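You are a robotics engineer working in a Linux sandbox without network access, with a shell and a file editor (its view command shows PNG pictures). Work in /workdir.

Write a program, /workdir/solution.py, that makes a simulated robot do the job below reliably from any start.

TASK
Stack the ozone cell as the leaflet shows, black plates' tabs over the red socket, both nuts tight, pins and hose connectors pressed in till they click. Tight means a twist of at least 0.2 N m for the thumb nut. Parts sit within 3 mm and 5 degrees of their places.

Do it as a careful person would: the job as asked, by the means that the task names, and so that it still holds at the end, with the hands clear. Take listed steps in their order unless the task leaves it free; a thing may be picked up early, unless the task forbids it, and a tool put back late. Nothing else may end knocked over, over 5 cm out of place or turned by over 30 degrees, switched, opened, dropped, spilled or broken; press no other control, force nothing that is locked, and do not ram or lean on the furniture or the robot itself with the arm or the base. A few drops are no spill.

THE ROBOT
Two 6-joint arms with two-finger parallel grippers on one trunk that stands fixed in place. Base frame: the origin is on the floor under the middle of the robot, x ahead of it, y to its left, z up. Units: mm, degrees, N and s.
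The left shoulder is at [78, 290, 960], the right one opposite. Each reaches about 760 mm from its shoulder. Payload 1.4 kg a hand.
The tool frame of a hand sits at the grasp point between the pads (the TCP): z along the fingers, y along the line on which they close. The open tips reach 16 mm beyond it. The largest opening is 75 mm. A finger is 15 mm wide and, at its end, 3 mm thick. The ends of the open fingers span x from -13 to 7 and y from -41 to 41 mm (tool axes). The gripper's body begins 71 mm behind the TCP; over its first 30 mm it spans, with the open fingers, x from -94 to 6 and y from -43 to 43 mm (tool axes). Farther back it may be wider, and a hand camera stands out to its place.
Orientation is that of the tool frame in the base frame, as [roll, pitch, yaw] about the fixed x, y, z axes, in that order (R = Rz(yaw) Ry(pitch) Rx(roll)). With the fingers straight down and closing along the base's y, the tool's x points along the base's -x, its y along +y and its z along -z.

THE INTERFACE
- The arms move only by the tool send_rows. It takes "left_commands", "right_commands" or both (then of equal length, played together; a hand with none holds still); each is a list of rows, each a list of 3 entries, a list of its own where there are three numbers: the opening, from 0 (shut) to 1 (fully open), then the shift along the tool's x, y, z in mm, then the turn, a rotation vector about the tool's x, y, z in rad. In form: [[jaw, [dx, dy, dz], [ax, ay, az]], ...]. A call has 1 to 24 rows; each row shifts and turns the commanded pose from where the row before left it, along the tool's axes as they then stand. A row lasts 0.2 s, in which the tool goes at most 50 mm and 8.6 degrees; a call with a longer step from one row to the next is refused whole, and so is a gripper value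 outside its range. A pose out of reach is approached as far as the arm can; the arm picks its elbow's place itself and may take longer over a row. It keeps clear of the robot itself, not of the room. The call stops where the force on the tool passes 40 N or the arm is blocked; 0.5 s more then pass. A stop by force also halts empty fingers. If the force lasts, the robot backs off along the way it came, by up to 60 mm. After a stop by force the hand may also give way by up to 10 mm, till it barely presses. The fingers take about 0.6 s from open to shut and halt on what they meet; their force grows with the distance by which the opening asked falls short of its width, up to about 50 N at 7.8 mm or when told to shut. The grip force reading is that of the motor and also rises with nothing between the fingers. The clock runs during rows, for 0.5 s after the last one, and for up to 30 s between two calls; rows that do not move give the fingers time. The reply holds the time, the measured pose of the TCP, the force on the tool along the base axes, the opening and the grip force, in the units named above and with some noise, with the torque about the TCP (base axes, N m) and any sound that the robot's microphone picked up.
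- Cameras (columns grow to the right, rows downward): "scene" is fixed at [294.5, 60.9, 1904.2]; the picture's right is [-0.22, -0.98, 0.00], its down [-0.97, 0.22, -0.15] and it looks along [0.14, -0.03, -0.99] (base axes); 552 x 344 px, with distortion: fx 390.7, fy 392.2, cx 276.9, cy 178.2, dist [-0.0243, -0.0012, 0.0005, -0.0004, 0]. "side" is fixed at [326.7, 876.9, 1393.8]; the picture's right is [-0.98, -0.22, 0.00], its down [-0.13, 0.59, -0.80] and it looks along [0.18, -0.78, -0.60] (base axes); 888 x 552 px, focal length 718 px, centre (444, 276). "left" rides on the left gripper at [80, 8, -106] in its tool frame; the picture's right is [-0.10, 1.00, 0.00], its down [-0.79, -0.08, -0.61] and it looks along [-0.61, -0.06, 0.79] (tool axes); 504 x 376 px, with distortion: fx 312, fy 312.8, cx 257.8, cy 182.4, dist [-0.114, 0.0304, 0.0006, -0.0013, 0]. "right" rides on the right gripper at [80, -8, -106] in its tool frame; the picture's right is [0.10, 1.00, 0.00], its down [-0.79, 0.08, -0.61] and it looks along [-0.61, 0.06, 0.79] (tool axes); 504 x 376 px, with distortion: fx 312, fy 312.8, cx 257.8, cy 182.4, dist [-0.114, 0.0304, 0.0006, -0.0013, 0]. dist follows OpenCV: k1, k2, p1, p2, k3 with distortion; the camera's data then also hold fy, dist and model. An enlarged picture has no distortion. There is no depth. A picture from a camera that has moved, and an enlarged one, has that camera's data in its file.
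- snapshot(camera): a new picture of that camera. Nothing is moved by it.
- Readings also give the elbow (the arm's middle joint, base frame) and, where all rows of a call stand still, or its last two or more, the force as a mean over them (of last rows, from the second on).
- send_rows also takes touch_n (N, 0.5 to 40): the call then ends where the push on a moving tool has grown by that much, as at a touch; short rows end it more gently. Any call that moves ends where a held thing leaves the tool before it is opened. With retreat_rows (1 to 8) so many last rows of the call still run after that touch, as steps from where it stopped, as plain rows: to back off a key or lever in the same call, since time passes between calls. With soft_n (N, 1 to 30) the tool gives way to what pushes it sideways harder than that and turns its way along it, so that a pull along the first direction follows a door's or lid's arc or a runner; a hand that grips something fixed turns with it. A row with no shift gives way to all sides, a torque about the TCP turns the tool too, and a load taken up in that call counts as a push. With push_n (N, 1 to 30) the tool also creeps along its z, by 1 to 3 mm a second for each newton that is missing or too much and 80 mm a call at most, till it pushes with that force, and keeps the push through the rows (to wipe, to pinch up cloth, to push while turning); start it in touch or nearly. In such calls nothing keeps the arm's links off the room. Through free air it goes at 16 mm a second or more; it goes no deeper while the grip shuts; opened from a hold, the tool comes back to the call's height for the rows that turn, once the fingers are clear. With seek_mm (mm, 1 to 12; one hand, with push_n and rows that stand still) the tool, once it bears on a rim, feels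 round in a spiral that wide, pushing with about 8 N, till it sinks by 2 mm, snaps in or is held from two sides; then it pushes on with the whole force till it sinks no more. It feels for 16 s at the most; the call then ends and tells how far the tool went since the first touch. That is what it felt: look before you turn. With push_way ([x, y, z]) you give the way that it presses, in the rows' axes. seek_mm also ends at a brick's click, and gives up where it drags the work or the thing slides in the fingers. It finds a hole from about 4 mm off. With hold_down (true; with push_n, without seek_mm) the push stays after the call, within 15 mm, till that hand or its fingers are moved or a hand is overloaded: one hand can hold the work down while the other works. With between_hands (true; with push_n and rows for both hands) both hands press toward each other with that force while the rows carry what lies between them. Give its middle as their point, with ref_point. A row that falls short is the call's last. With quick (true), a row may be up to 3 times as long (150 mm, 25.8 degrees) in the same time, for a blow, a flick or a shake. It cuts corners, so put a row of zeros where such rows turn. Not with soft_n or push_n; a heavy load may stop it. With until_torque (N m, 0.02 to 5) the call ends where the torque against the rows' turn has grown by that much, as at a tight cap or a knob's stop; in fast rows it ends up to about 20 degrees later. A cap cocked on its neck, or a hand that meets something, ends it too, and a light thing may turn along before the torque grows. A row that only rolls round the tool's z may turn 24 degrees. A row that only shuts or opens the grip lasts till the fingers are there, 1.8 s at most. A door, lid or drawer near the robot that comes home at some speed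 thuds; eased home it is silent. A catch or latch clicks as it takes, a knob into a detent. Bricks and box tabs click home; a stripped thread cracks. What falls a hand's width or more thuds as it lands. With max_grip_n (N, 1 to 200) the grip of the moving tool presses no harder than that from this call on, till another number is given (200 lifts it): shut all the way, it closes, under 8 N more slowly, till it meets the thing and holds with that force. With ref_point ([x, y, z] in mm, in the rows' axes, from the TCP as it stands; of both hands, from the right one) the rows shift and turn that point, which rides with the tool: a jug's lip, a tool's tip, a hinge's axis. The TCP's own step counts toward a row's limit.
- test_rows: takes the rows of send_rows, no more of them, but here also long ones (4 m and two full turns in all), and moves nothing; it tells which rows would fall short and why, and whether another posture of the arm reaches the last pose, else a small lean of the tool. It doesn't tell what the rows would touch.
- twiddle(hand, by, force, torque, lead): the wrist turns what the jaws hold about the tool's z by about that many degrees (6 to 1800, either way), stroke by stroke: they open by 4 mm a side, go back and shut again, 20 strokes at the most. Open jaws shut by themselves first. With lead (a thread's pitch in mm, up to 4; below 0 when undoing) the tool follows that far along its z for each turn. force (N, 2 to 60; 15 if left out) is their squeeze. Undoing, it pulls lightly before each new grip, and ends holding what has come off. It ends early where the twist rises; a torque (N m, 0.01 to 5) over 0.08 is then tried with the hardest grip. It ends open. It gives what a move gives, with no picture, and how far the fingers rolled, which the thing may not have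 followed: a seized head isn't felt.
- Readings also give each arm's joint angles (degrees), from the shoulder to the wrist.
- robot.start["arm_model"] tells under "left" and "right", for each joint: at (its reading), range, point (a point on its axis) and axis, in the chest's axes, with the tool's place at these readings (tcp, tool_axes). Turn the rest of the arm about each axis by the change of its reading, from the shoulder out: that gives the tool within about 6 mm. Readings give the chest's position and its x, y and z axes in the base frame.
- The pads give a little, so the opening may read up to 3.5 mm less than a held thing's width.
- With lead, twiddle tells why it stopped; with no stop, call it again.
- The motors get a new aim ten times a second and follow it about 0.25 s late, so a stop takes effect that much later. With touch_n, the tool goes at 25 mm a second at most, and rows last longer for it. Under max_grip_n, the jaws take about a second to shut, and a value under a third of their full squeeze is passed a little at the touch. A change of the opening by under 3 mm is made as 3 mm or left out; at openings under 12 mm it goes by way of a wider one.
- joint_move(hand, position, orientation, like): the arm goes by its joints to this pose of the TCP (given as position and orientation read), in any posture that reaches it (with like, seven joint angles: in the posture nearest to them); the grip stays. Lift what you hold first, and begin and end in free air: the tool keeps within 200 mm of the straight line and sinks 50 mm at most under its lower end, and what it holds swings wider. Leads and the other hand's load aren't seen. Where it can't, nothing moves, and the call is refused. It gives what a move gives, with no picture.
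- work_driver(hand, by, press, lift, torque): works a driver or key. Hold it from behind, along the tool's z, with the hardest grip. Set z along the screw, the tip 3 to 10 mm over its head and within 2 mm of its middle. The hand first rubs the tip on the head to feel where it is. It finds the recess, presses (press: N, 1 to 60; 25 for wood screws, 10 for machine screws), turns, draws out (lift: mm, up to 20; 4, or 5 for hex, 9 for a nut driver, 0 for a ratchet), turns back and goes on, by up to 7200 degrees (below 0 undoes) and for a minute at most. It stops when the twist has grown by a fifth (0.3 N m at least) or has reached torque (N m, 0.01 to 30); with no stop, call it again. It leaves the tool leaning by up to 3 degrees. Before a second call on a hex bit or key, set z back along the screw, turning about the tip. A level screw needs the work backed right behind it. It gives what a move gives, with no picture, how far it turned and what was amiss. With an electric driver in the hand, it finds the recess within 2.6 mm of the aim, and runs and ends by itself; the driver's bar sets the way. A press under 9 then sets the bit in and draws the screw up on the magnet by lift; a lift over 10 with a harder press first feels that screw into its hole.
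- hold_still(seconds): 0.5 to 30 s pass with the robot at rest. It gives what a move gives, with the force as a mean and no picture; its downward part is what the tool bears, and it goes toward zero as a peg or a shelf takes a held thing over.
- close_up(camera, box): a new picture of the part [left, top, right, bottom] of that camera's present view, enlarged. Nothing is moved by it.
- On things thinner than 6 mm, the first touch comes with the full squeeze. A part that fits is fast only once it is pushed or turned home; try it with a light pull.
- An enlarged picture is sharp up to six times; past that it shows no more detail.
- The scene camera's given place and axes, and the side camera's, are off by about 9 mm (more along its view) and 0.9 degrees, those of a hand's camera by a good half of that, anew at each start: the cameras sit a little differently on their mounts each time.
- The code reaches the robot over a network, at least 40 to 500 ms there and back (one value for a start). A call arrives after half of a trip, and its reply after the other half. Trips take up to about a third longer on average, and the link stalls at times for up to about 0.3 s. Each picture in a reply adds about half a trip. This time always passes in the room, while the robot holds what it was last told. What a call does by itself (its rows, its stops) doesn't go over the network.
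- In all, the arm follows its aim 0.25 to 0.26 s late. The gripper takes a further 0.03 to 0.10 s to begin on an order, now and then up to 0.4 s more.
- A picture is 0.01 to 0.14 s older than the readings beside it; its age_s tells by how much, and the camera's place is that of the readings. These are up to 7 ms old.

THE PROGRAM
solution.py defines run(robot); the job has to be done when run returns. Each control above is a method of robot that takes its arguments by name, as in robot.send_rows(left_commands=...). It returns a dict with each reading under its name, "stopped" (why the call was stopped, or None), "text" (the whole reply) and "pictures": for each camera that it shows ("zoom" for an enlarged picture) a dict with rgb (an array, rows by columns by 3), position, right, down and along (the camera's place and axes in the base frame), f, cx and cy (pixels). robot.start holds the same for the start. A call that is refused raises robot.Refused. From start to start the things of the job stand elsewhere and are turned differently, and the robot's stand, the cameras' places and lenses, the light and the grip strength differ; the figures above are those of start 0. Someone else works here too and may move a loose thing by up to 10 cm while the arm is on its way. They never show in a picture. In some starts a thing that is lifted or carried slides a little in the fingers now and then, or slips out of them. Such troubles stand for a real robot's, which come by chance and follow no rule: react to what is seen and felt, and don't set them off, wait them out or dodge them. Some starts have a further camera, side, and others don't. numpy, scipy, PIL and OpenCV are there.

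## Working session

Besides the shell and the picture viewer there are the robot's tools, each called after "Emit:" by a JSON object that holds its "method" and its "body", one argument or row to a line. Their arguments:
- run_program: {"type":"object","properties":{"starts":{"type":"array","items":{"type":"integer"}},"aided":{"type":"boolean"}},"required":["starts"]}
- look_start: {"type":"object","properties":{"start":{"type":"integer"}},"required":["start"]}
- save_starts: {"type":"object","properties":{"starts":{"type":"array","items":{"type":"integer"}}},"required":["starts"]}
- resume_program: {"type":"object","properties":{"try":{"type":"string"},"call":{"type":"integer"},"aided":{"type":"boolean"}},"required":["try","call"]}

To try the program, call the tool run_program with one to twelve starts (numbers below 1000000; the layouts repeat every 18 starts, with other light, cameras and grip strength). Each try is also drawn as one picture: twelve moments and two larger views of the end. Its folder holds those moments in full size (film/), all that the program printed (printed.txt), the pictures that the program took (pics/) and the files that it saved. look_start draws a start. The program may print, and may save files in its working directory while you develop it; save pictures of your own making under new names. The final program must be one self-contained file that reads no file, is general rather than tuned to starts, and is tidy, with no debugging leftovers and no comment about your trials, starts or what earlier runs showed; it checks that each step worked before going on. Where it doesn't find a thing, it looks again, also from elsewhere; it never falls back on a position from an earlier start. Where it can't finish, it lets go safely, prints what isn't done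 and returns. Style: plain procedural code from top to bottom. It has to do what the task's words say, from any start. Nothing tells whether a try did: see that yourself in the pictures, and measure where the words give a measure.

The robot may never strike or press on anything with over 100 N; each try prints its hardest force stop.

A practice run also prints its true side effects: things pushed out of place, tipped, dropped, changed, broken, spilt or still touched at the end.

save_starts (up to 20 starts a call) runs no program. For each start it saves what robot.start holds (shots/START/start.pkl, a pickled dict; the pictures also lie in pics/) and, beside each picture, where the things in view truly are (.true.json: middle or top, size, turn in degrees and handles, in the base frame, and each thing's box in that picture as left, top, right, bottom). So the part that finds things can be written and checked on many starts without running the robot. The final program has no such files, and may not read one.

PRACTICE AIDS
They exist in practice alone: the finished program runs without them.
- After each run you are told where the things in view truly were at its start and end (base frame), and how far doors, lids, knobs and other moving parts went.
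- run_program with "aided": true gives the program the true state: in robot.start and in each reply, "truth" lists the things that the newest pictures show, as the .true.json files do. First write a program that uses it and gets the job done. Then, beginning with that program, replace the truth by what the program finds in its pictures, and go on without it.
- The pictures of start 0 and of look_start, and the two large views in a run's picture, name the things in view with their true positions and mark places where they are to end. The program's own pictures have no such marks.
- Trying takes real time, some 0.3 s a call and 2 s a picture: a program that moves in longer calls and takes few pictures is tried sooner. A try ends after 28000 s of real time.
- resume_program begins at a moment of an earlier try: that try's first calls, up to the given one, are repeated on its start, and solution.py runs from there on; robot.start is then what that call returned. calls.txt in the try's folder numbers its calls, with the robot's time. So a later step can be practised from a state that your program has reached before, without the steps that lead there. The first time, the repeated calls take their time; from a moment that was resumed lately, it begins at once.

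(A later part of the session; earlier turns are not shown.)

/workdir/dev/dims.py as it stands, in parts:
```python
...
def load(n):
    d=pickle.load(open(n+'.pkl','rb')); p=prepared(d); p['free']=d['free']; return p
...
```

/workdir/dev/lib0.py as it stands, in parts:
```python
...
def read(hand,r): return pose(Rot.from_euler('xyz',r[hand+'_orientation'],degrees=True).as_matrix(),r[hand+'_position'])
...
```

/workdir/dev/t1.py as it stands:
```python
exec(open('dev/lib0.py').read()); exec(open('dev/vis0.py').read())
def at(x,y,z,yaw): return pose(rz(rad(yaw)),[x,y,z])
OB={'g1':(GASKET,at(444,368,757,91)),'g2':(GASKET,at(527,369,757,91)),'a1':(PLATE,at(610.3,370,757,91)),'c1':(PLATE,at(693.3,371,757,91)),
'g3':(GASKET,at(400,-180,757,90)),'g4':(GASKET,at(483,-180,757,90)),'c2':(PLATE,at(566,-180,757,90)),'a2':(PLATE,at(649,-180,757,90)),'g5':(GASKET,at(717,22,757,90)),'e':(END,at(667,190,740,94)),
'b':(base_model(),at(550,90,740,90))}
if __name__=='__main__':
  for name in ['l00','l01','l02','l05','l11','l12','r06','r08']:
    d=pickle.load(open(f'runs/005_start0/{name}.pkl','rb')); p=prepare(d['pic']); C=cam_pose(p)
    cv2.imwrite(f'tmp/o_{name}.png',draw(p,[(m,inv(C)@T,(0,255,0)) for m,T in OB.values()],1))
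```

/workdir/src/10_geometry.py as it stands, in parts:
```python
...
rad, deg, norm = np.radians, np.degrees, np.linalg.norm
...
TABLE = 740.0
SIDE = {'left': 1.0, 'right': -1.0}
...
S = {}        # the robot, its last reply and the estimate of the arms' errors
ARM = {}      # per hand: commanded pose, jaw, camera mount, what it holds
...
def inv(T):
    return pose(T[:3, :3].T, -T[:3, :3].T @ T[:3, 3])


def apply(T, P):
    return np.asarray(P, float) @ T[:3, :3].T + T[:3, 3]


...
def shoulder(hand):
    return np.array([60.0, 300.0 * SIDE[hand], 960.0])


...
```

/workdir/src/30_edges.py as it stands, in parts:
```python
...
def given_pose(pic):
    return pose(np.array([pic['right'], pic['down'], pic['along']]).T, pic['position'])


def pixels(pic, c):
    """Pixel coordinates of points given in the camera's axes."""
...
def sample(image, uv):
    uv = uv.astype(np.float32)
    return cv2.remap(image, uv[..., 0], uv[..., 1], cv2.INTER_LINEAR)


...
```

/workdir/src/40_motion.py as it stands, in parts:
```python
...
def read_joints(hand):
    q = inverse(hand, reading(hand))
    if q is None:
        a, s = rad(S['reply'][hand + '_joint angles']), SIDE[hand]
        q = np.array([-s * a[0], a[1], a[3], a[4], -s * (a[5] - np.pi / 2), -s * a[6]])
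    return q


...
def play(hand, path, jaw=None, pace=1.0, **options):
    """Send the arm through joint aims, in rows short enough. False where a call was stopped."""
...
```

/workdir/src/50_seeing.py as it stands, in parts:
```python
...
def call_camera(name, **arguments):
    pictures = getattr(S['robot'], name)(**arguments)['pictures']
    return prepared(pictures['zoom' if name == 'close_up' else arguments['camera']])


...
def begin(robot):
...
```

```bash
cd /workdir && cat dev/e10.py dev/e13.py dev/debug.py dev/L.py build.sh tmp/mont.py tmp/tr.py; ls tmp | head -80; ls runs
```

```text
def save(pic,name):
    d={k:v for k,v in pic.items() if isinstance(k,str) and k not in('gx','gy')}
    d['C']=camera_of(pic)[0]; d['things']=[(t['kind'],t['T']) for t in THINGS]
    pickle.dump(d,open(name+'.pkl','wb'))
    back=inv(d['C']); cv2.imwrite(name+'.png',draw(pic,[(t['shape'],back@t['T'],(0,255,0)) for t in THINGS],1.5))
def swing(hand,T): return play(hand,[joints_for(hand,T)])
def rep(tag,h):
    r=S['reply']; print(tag,h,'t',r['clock'],'tool',tool(h)[:3,3].round(1),'miss',(aim(h)[:3,3]-tool(h)[:3,3]).round(1),'F',r[h+'_force'],'w',r[h+'_grip_width'],r[h+'_grip_force'],r['stopped'] or '')
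def see(pic,things,tag=''):
    for t in things:
        s=observe(pic,t); f=S['last fit']; print('  see',tag,t['kind'],'%.2f n%d chi%.0f'%f[1:],t['T'][:3,3].round(1),deg(yaw_of(t['T'])).round(1))
    print('  offs',deg(offsets(pic['hand'])).round(2))
def scene0():
    global g1,g2,b3,c4,ep,base,n1,n2,u1,u2,r1,r2,rp,cn
    g1=add_thing('gasket',flat(444,368,757,rad(91)),1,1); g2=add_thing('gasket',flat(527,369,757,rad(91)),1,1)
    b3=add_thing('black plate',flat(610.3,370,757,rad(91)),1,1); c4=add_thing('grey plate',flat(693.3,371,757,rad(91)),1,1)
    ep=add_thing('end plate',flat(667,190,740,rad(94)),1,1); base=add_thing('base',flat(550,95,740,rad(90)),8,1)
    n1=add_thing('nut',flat(413,33,740),1); n2=add_thing('nut',flat(440,-18,740),1)
    u1=add_thing('bush',flat(380,376,740),1); u2=add_thing('bush',flat(481,-63,740),1)
    r1=add_thing('gasket',flat(400,-180,757,rad(90)),1,1); r2=add_thing('gasket',flat(483,-180,757,rad(90)),1,1)
    rp=add_thing('red pin',flat(471,-353,746),1)
np.set_printoptions(precision=2,suppress=True,linewidth=170)
def margin(hand,T):
    q=inverse(hand,T)
    if q is None: return -1
    q=q-offsets(hand); return deg(min((q-JOINT_LOW).min(),(JOINT_HIGH-q).min()))
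def flatgrip(x,lean,cant,flip,depth=8):
    R=rx(rad(cant))@rz(flip*np.pi)@np.diag([-1.,1,-1])@ry(rad(-lean))
    tips=np.array([[6,s*30,16] for s in(-1,1)]+[[-8.7,s*30,16.8] for s in(-1,1)])@R.T
    return pose(R,(x,0,-depth-tips[:,2].min()))
def measure(pic,thing,prior=(2,1,2,.03,.06,.02)):
    h=pic['hand']; M=ARM[h]['mount']; pic['screens']=[]
    T,share,n,H=fit(pic,thing['shape'],inv(M)@thing['grip'],np.array(prior))
    d=twist(inv(thing['grip'])@M@T); print('  held %.2f n%d'%(share,n),d[:3],deg(d[3:]))
    if share>0.5: thing['grip']=M@T
    thing['T']=tool(h)@thing['grip']
    return share
def calib_left():
    h='left'
    swing(h,pose(downward(rad(0)),(440,370,880))); p=photo(h); 
    T=inv(camera_of(p)[0]); comp=[('part',t['shape'],inv(g1['T'])@t['T']) for t in (g1,g2,b3)]
    U,sc=search(p,comp,T@g1['T'],35,8,blur=3); U,sh,n,H=fit(p,comp,U,[20,20,20,.1,.1,.1]); observe(p,g1,start=U); see(p,[g2,b3])
def pick(h,t,G,opening,name,force=200):
    swing(h,raised(t['T']@G,70)); jaws(h,opening); line(h,raised(t['T']@G,25)); p=photo(h); see(p,[t])
    settle(h,raised(t['T']@G,18),1.2); line(h,t['T']@G,3,0.8); rep('down',h)
    jaws(h,0,max_grip_n=force); rep('shut',h)
    t['grip']=inv(tool(h))@t['T']; t['state']='held'; ARM[h]['held']=t
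    line(h,raised(aim(h),50)); p=photo(h); measure(p,t); measure(p,t); save(p,name)
def release(h,t,opening):
    jaws(h,opening); t['T']=tool(h)@t['grip']; t['state']='set'; ARM[h]['held']=None
def side(name,P,half=70):
    sd=S['robot'].start['pictures']['side']; u,v=pixels(sd,apply(inv(given_pose(sd)),np.array(P,float)))
    p=call_camera('close_up',camera='side',box=[int(u-half*1.6),int(v-half),int(u+half*1.6),int(v+half)]); cv2.imwrite(name+'.png',p['rgb'][:,:,::-1])
def squeezed(kind,w):
    k=min(1,(w+1)/52)
    if kind!='gasket': return SHAPE[kind]
    return [box(-75,75,-26*k,26*k,0,5),frame(-46,46,-16*k,16*k,5),ring(62,0,2+2*k,5),ring(-62,0,2+2*k,5)]
def choose(h,t,target,cants=(-5,0,5),leans=range(-30,41,5),xs=(-30,-15,0,15,30),depth=8):
    best=[]
    for lean in leans:
      for flip in (0,1):
        for x in xs:
          for cant in cants:
            G=flatgrip(x,lean,cant,flip,depth)
            m=min(margin(h,raised(t['T']@G,70)),margin(h,t['T']@G),margin(h,raised(target,112)@G))
            if m>0: best.append((abs(lean)+abs(x)/2+2*abs(cant)+3*max(0,8-m),lean,flip,x,cant,round(m,1)))
    best.sort(); print(best[:2]); _,lean,flip,x,cant,_=best[0]; return flatgrip(x,lean,cant,flip,depth)
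def see_base(h):
    swing(h,pose(downward(rad(-20),rad(15),rad(-20)),(500,130,900))); p=photo(h); see(p,[ep,base])
    swing(h,pose(downward(rad(70),rad(15),rad(-20)),(520,110,880))); p=photo(h); see(p,[base,ep])
def capture(h,t,offs,shake=0.8,step=1,hi=101,lo=83):
    out=[]
    for dx,dy,da in offs:
        goal=lambda z:base['T']@flat(dx,dy,z,rad(da))@inv(t['grip'])
        settle(h,goal(hi),0.6); line(h,goal(lo),step,shake)
        r=twist(inv(base['T'])@tool(h)@t['grip']); out.append('(%g,%g,%g)->%s %.1f,%.1f,%.1f w%.0f'%(dx,dy,da,'IN' if r[2]<lo+4 else 'no',*r[:3],width(h)))
        line(h,raised(base['T'],hi+4)@inv(t['grip']) if r[2]<lo+4 else goal(hi+4),3,0.8)
    print(shake,step,' | '.join(out))
def extra(r): return ' / '.join(l for l in r['text'].split('\n') if not l.startswith(('left','right','chest','clock')))
def seek(h,push=5,mm=5,rows=2,**kw):
    way=(tool(h)[:3,:3].T@-UP).tolist()
    r=call('send_rows',**{h+'_commands':[[ARM[h]['jaw'],[0,0,0],[0,0,0]]]*rows},push_n=push,push_way=way,**({'seek_mm':mm} if mm else {}),**kw); resync(h); return r
def arc(h,T,dz):
    q=inverse(h,T); q[1]-=dz/reach_to(h,T[:3,3]); return forward(h,q)
def run(robot):
    begin(robot); scene0(); h='left'; base['T']=flat(553,90,740,rad(90)); log=[]
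    calib_left(); see_base(h); jaws(h,0)
    def rec(tag):
        r=call('hold_still',seconds=1.0); log.append((tag,ARM[h]['q'].copy(),read_joints(h),r[h+'_force'],r[h+'_moment'],r.get(h+'_mean force')))
    for R in (downward(rad(-20),rad(30),rad(-20)),downward(rad(60),rad(30),rad(-110))):
        P=np.array([440,180,756.]); swing(h,pose(R,P+[0,0,60])); line(h,pose(R,P+[0,0,10]))
        for d in ([0,0,-5],[0,0,-10],[0,0,-20],[0,0,-30],[0,8,-30],[0,-8,-30],[8,0,-30],[-8,0,-30],[0,0,-45],[0,0,-30],[0,0,-15]):
            ok=line(h,pose(R,P+d),3); rec('table'); rep(str(d),h)
            if not ok: break
        line(h,pose(R,P+[0,0,80]))
    pickle.dump(log,open('log.pkl','wb'))
    for name,P,R in (('base',np.array([490,110,760.]),downward(rad(0),rad(10),0)),('rack',np.array([385,335,763.]),downward(rad(0),rad(0),0))):
        swing(h,pose(R,P+[0,0,100])); line(h,pose(R,P),5); rep(name,h)
        for d in (10,20,30,40):
            ok=line(h,pose(R,P+[d,0,0]),3); rep(name+str(d),h)
            if not ok: break
        side(name,P+[60,0,0]); line(h,pose(R,P)); line(h,pose(R,P+[0,0,100]))
import pickle, time
def draw(pic,items,k=1):
    im=cv2.resize(pic['rgb'][:,:,::-1],None,fx=k,fy=k,interpolation=cv2.INTER_CUBIC)
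    for shape,T,col in items:
        P,uv,n=edge_points(pic,shape,T)
        for u in (uv+.5)*k-.5: cv2.circle(im,(int(u[0]*16),int(u[1]*16)),10,col,-1,cv2.LINE_AA,4)
    return im
import glob
for _f in sorted(glob.glob('/workdir/src/*.py'))+['/workdir/dev/debug.py']: exec(compile(open(_f).read(),_f,'exec'))
#!/bin/bash
# ./build.sh            -> final program
# ./build.sh dev/x.py   -> library + debugging hooks + test main
cd /workdir
if [ -z "$1" ]; then python3 - <<'P'
import glob
open('solution.py','w').write('\n\n'.join(open(f).read().strip('\n')+'\n' for f in sorted(glob.glob('src/*.py'))))
P
else (for f in src/*.py; do cat $f; echo; echo; done; cat dev/debug.py; for f in "$@"; do cat $f; done) > solution.py; fi
python3 -m py_compile solution.py
import cv2, numpy as np, sys, os
def mont(files, cols, out, scale=1.0, crop=None):
    ims=[]
    for f in files:
        im=cv2.imread(f)
        if im is None: continue
        if crop: im=im[crop[1]:crop[3],crop[0]:crop[2]]
        im=cv2.resize(im,None,fx=scale,fy=scale,interpolation=cv2.INTER_CUBIC if scale>1 else cv2.INTER_AREA)
        cv2.putText(im,f[-32:],(3,14),0,0.45,(0,255,255),1)
        ims.append(im)
    h=max(i.shape[0] for i in ims); w=max(i.shape[1] for i in ims)
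    rows=(len(ims)+cols-1)//cols
    o=np.zeros((rows*h,cols*w,3),np.uint8)
    for k,i in enumerate(ims):
        o[(k//cols)*h:(k//cols)*h+i.shape[0],(k%cols)*w:(k%cols)*w+i.shape[1]]=i
    cv2.imwrite(out,o)
if __name__=='__main__':
    mont(sys.argv[4:],int(sys.argv[2]),sys.argv[1],float(sys.argv[3]))
import json,glob,sys
for s in map(int,sys.argv[1:]):
    th={}
    for f in sorted(glob.glob(f'shots/{s}/pics/*.true.json')):
        for t in json.load(open(f))['things']:
            th[(t['name'],tuple(t['centre']))]=t
    print('---',s,len(th), [f.split('_')[-1][:-10] for f in sorted(glob.glob(f'shots/{s}/pics/*.true.json'))])
    for k in sorted(th):
        t=th[k]; print('  ',t['name'],t['centre'],t['size'],t['yaw'],t['tilt'],t['foot_top_z'],{a:b for a,b in t.items() if a not in('name','centre','size','yaw','tilt','foot_top_z','box')})
d1.png
d2.png
d3.png
d4.png
da.png
db.png
dc.png
fits.pkl
m1.png
m2.png
m3.png
mont.py
o00.png
o01.png
o02.png
o03.png
o04.png
o05.png
o06.png
o07.png
o08.png
o09.png
o10.png
o11.png
o12.png
o13.png
o14.png
o15.png
o16.png
o17.png
o_l00.png
o_l01.png
o_l02.png
o_l03.png
o_l04.png
o_l05.png
o_l06.png
o_l07.png
o_l08.png
o_l09.png
o_l10.png
o_l11.png
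o_l12.png
o_l13.png
o_l14.png
o_r00.png
o_r01.png
o_r02.png
o_r03.png
o_r04.png
o_r05.png
o_r06.png
o_r07.png
o_r08.png
reach.py
tr.py
002_start0
003_start2
004_start0
005_start0
006_start0
007_start0
008_start0
009_start0
010_start0
011_start0
012_start0
013_start0
014_start0
015_start0
016_start0
017_start0
```

View /workdir/start0/pics/000_scene.png

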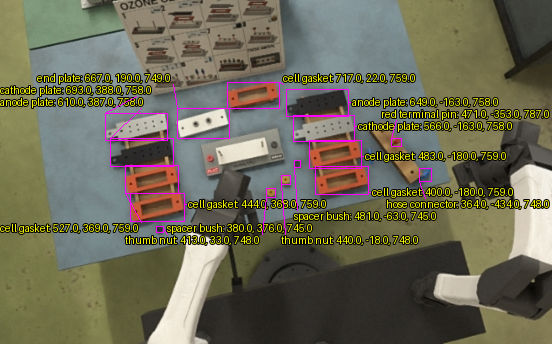

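View /workdir/start0/pics/000_side.png

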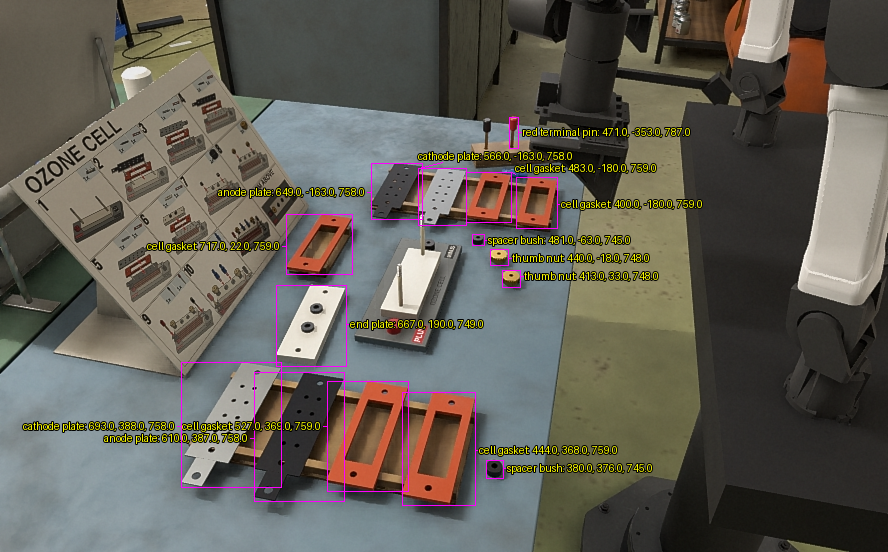

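```bash
cd /workdir && python3 -c "
import cv2
print(cv2.imread('tmp/o00.png').shape)" && python3 tmp/mont.py tmp/m1.png 3 0.6 tmp/o0[0-8].png && python3 tmp/mont.py tmp/m2.png 3 0.6 tmp/o09.png tmp/o1[0-7].png; python3 tmp/tr.py 0 | cut -c1-150; sed -n 1,40p dev/t7.py | cut -c1-200 | head -5
```

```text
(400, 700, 3)
--- 0 16 ['left', 'right', 'scene', 'side']
   anode plate [610.0, 387.0, 758.0] [184.0, 52.0, 2.0] -89.0 0 [757.0, 759.0] {}
   anode plate [649.0, -163.0, 758.0] [184.0, 52.0, 2.0] -90.0 0 [757.0, 759.0] {}
   cathode plate [566.0, -163.0, 758.0] [184.0, 52.0, 2.0] -90.0 0 [757.0, 759.0] {}
   cathode plate [693.0, 388.0, 758.0] [184.0, 52.0, 2.0] -89.0 0 [757.0, 759.0] {}
   cell gasket [400.0, -180.0, 759.0] [150.0, 52.0, 5.0] -90.0 0 [757.0, 762.0] {}
   cell gasket [444.0, 368.0, 759.0] [150.0, 52.0, 5.0] -89.0 0 [757.0, 762.0] {}
   cell gasket [483.0, -180.0, 759.0] [150.0, 52.0, 5.0] -90.0 0 [757.0, 762.0] {}
   cell gasket [527.0, 369.0, 759.0] [150.0, 52.0, 5.0] -89.0 0 [757.0, 762.0] {}
   cell gasket [717.0, 22.0, 759.0] [150.0, 52.0, 5.0] -90.0 0 [757.0, 762.0] {}
   end plate [667.0, 190.0, 749.0] [150.0, 52.0, 18.0] 94.0 0 [740.0, 758.0] {}
   hose connector [364.0, -434.0, 748.0] [16.0, 16.0, 47.0] -147.0 90 [738.0, 758.0] {}
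   red terminal pin [471.0, -353.0, 787.0] [15.0, 15.0, 82.0] -158.0 0 [746.0, 828.0] {}
   spacer bush [380.0, 376.0, 745.0] [18.0, 18.0, 10.0] -109.0 0 [740.0, 750.0] {}
   spacer bush [481.0, -63.0, 745.0] [18.0, 18.0, 10.0] 43.0 0 [740.0, 750.0] {}
   thumb nut [413.0, 33.0, 748.0] [26.0, 26.0, 16.0] 88.0 0 [740.0, 756.0] {}
   thumb nut [440.0, -18.0, 748.0] [26.0, 26.0, 16.0] 90.0 0 [740.0, 756.0] {}
exec(open('dev/t1.py').read().split("if __name__")[0])
from scipy.optimize import least_squares
D={n:pickle.load(open(f'runs/006_start0/{n}.pkl','rb')) for n in 'f75 f52 f26 f12 f00 fz00 fz75a fz75b'.split()}
for d in D.values(): prepare(d['pic']); d['w']=d['r']['left_grip_width']
M0=pose(rotm(rad([-28.44,-31.39,91.75])),[79.5,7.9,-107])
```

View /workdir/tmp/m1.png

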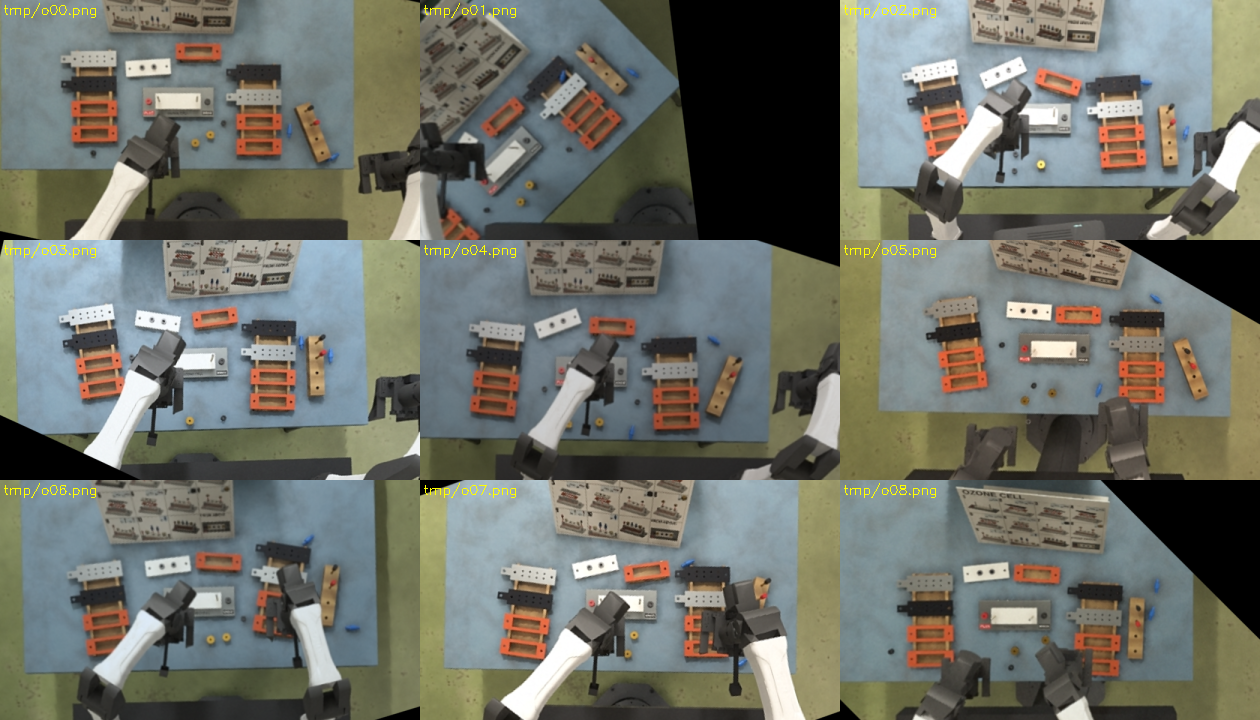

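View /workdir/tmp/m2.png

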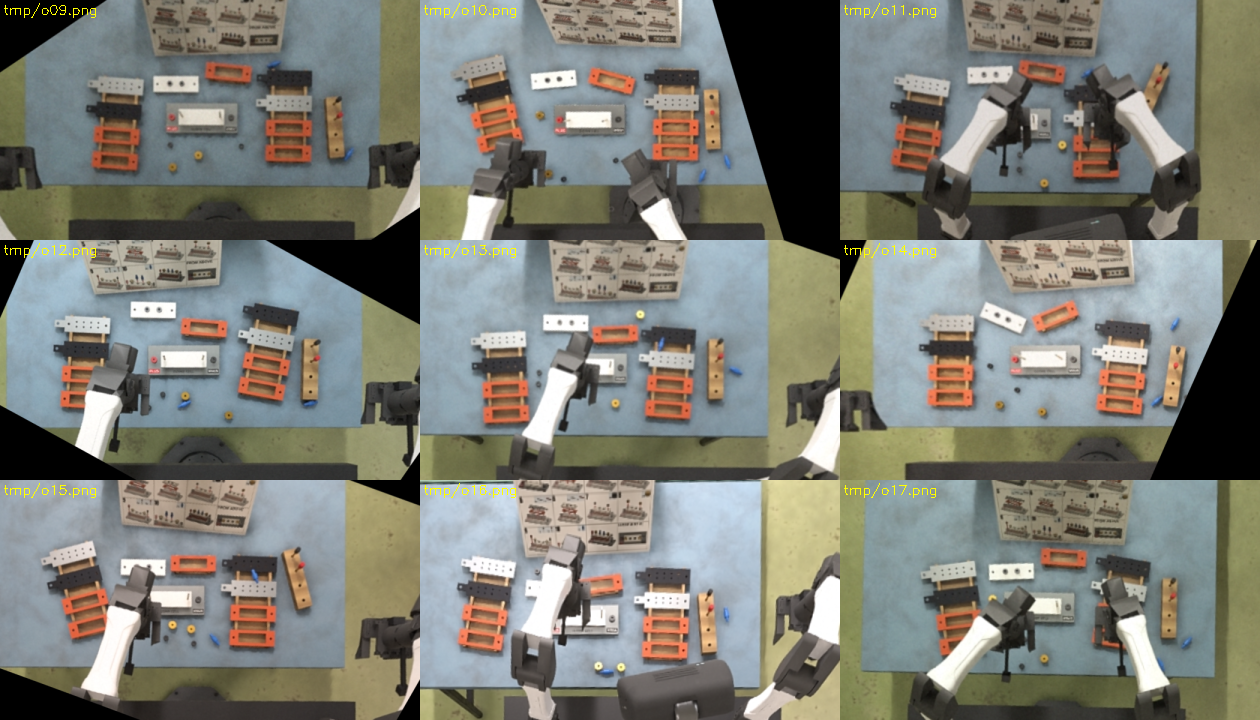

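```bash
cd /workdir && cat > dev/o1.py <<'E'
exec(open('/workdir/dev/L.py').read())
np.set_printoptions(precision=0,suppress=True,linewidth=170)
for s in range(18):
    st=pickle.load(open(f'shots/{s}/start.pkl','rb')); S['reply']=st; p=st['pictures']['scene']
    print(s,*[(np.array(st[h+'_position']),deg(read_joints(h))) for h in SIDE],np.array(p['position']),round(p['f']),p['rgb'].shape[:2])
d=pickle.load(open('runs/005_start0/s_rack.pkl','rb')); d=d.get('pic',d); print({k:(v.shape if hasattr(v,'shape') else v) for k,v in d.items() if k in('rgb','f','cx','cy')})
E
python3 dev/o1.py | sed 's/array//g; s/  */ /g; s/\.,/,/g'; ls runs/005_start0 | tr '\n' ' '; tail -3 runs/017_start0/calls.txt | cut -c1-200
```

```text
0 (([302, 144, 999.]), ([-29, 12, 87, 81, -0, -29.])) (([ 263, -465, 961.]), ([-33, 5, 103, 71, 1, -33.])) [ 294. 61. 1904.] 391 (344, 552)
1 (([320, 405, 986.]), ([19, 11, 91, 78, -0, 19.])) (([ 315, -347, 958.]), ([ -9, 7, 102, 71, 1, -9.])) [ 381. -286. 2218.] 460 (344, 552)
2 (([311, 118, 963.]), ([-32, 16, 90, 74, 0, -31.])) (([ 258, -467, 960.]), ([-34, 5, 104, 71, 0, -34.])) [ -61. 18. 2192.] 460 (344, 552)
3 (([ 299, 148, 1004.]), ([-28, 11, 87, 82, 0, -28.])) (([ 260, -463, 991.]), ([-33, 4, 98, 78, 1, -33.])) [ 150. 109. 1894.] 402 (344, 552)
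4 (([299, 146, 994.]), ([-28, 11, 89, 80, 0, -28.])) (([ 283, -429, 963.]), ([-26, 5, 103, 72, 0, -26.])) [ 58. 152. 2236.] 460 (344, 552)
5 (([315, 116, 963.]), ([-32, 17, 89, 74, -0, -32.])) (([ 370, -218, 963.]), ([13, 20, 85, 75, -0, 13.])) [ 768. -144. 1846.] 335 (344, 552)
6 (([318, 98, 963.]), ([-34, 20, 85, 75, 0, -33.])) (([ 325, -223, 994.]), ([14, 10, 90, 79, -0, 14.])) [ 96. -91. 2233.] 460 (344, 552)
7 (([319, 88, 963.]), ([-35, 22, 82, 77, 0, -35.])) (([ 324, -224, 1006.]), ([14, 10, 87, 82, 0, 14.])) [ 246. -6. 1860.] 342 (344, 552)
8 (([297, 155, 996.]), ([-27, 9, 91, 80, -0, -27.])) (([ 316, -107, 962.]), ([33, 18, 87, 74, 0, 33.])) [ 696. -183. 2155.] 460 (344, 552)
9 (([ 262, 460, 1014.]), ([33, 5, 92, 83, -1, 33.])) (([ 263, -462, 1000.]), ([-33, 5, 95, 80, 0, -33.])) [ 218. -56. 1850.] 335 (344, 552)
10 (([342, 259, 962.]), ([-7, 12, 95, 73, -0, -7.])) (([ 316, -103, 963.]), ([33, 19, 86, 75, -1, 33.])) [ 602. -233. 2220.] 450 (344, 552)
11 (([302, 141, 963.]), ([-29, 12, 95, 73, 0, -29.])) (([ 313, -115, 963.]), ([32, 17, 89, 74, -0, 32.])) [ -24. 53. 2179.] 460 (344, 552)
12 (([317, 238, 962.]), ([-12, 7, 101, 72, -0, -12.])) (([ 291, -419, 994.]), ([-23, 6, 95, 79, 1, -23.])) [ 282. 90. 1889.] 442 (344, 552)
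13 (([346, 188, 962.]), ([-19, 17, 89, 75, -0, -19.])) (([ 275, -446, 1013.]), ([-29, 6, 91, 83, 1, -29.])) [ 72. 131. 2226.] 460 (344, 552)
14 (([268, 454, 961.]), ([ 31, 5, 103, 71, -0, 31.])) (([ 256, -471, 961.]), ([-35, 5, 104, 71, 0, -35.])) [ 266. -356. 1833.] 376 (344, 552)
15 (([328, 223, 962.]), ([-14, 11, 97, 72, -0, -14.])) (([ 290, -422, 961.]), ([-24, 6, 103, 71, 1, -24.])) [ 186. 136. 1916.] 438 (344, 552)
16 (([327, 219, 984.]), ([-14, 11, 92, 77, 0, -14.])) (([ 293, -416, 961.]), ([-23, 6, 102, 71, 1, -22.])) [-205. 132. 2207.] 460 (344, 552)
17 (([320, 90, 964.]), ([-34, 21, 83, 75, 0, -34.])) (([ 339, -201, 962.]), ([17, 14, 92, 73, -0, 17.])) [ 106. -89. 2226.] 460 (344, 552)
{'f': 2336.1, 'cx': -150.1, 'cy': 144.6, 'rgb': (347, 552, 3)}
calls.txt film film.png l00.pkl l00.png l01.pkl l01.png l02.pkl l02.png l03.pkl l03.png l04.pkl l04.png l05.pkl l05.png l06.pkl l06.png l07.pkl l07.png l08.pkl l08.png l09.pkl l09.png l10.pkl l10.png l11.pkl l11.png l12.pkl l12.png l13.pkl l13.png l14.pkl l14.png pics printed.txt r00.pkl r00.png r01.pkl r01.png r02.pkl r02.png r03.pkl r03.png r04.pkl r04.png r05.pkl r05.png r06.pkl r06.png r07.pkl r07.png r08.pkl r08.png s_base.pkl s_base.png s_cg.pkl s_cg.png s_end.pkl s_end.png s_gas.pkl s_gas.png s_hold.pkl s_hold.png s_pl.pkl s_pl.png s_rack.pkl s_rack.png solution.py 69 113.8 s close_up
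70 115.2 s send_rows
71 117.0 s send_rows
```

```bash
cd /workdir && cat > dev/e14.py <<'E'
def run(robot):
    t0=time.time()
    begin(robot)
    for h,s in SIDE.items():
        play(h,[rad([80*s,-5,105,80,0,0])]*3)
    wide=call_camera('snapshot',camera='scene')
    xs,ys=np.meshgrid(np.arange(0,900,10.),np.arange(-900,1000,10.),indexing='ij')
    P=np.stack([xs,ys,xs*0+TABLE],-1)
    uv=pixels(wide,apply(inv(given_pose(wide)),P))
    c=sample(cv2.GaussianBlur(wide['rgb'],(0,0),1),uv).astype(float)+1
    blue=((c[...,2]>1.08*c[...,0])&(c[...,2]>0.95*c[...,1])&(c[...,2]>30)).astype(np.uint8)
    blue=cv2.morphologyEx(blue,cv2.MORPH_OPEN,np.ones((3,3),np.uint8))
    n,lab,st,_=cv2.connectedComponentsWithStats(blue)
    k=1+st[1:,4].argmax()
    mat=cv2.fillConvexPoly(np.zeros_like(blue),cv2.convexHull(cv2.findNonZero((lab==k).astype(np.uint8))),1)
    near=np.minimum(*[norm(P[...,:2]-shoulder(h)[:2],axis=-1) for h in SIDE])<770
    U=uv[(mat>0)&near]
    H,W=wide['rgb'].shape[:2]
    lo,hi=np.maximum(U.min(0)-5,0),np.minimum(U.max(0)+5,[W,H])
    size=np.array([W,H])*1.25*wide['f']/(wide['position'][2]-TABLE)
    cnt=np.ceil((hi-lo-0.12*size)/(0.88*size)).astype(int)
    tiles=[]
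    for u in np.linspace(lo[0],hi[0]-size[0],cnt[0]):
        for v in np.linspace(lo[1],hi[1]-size[1],cnt[1]):
            if ((U>[u,v])&(U<[u,v]+size)).all(1).sum()>30:
                tiles.append(call_camera('close_up',camera='scene',box=[int(a) for a in (max(u,0),max(v,0),u+size[0],v+size[1])]))
    strip=lambda p:{k:v for k,v in p.items() if k not in('gx','gy','free','screens')}
    pickle.dump({'wide':strip(wide),'tiles':[strip(t) for t in tiles],'mounts':{h:ARM[h]['mount'] for h in SIDE}},open('survey.pkl','wb'))
    print(cnt,len(tiles))
E
./build.sh dev/e14.py
```

```text
(no output)
```

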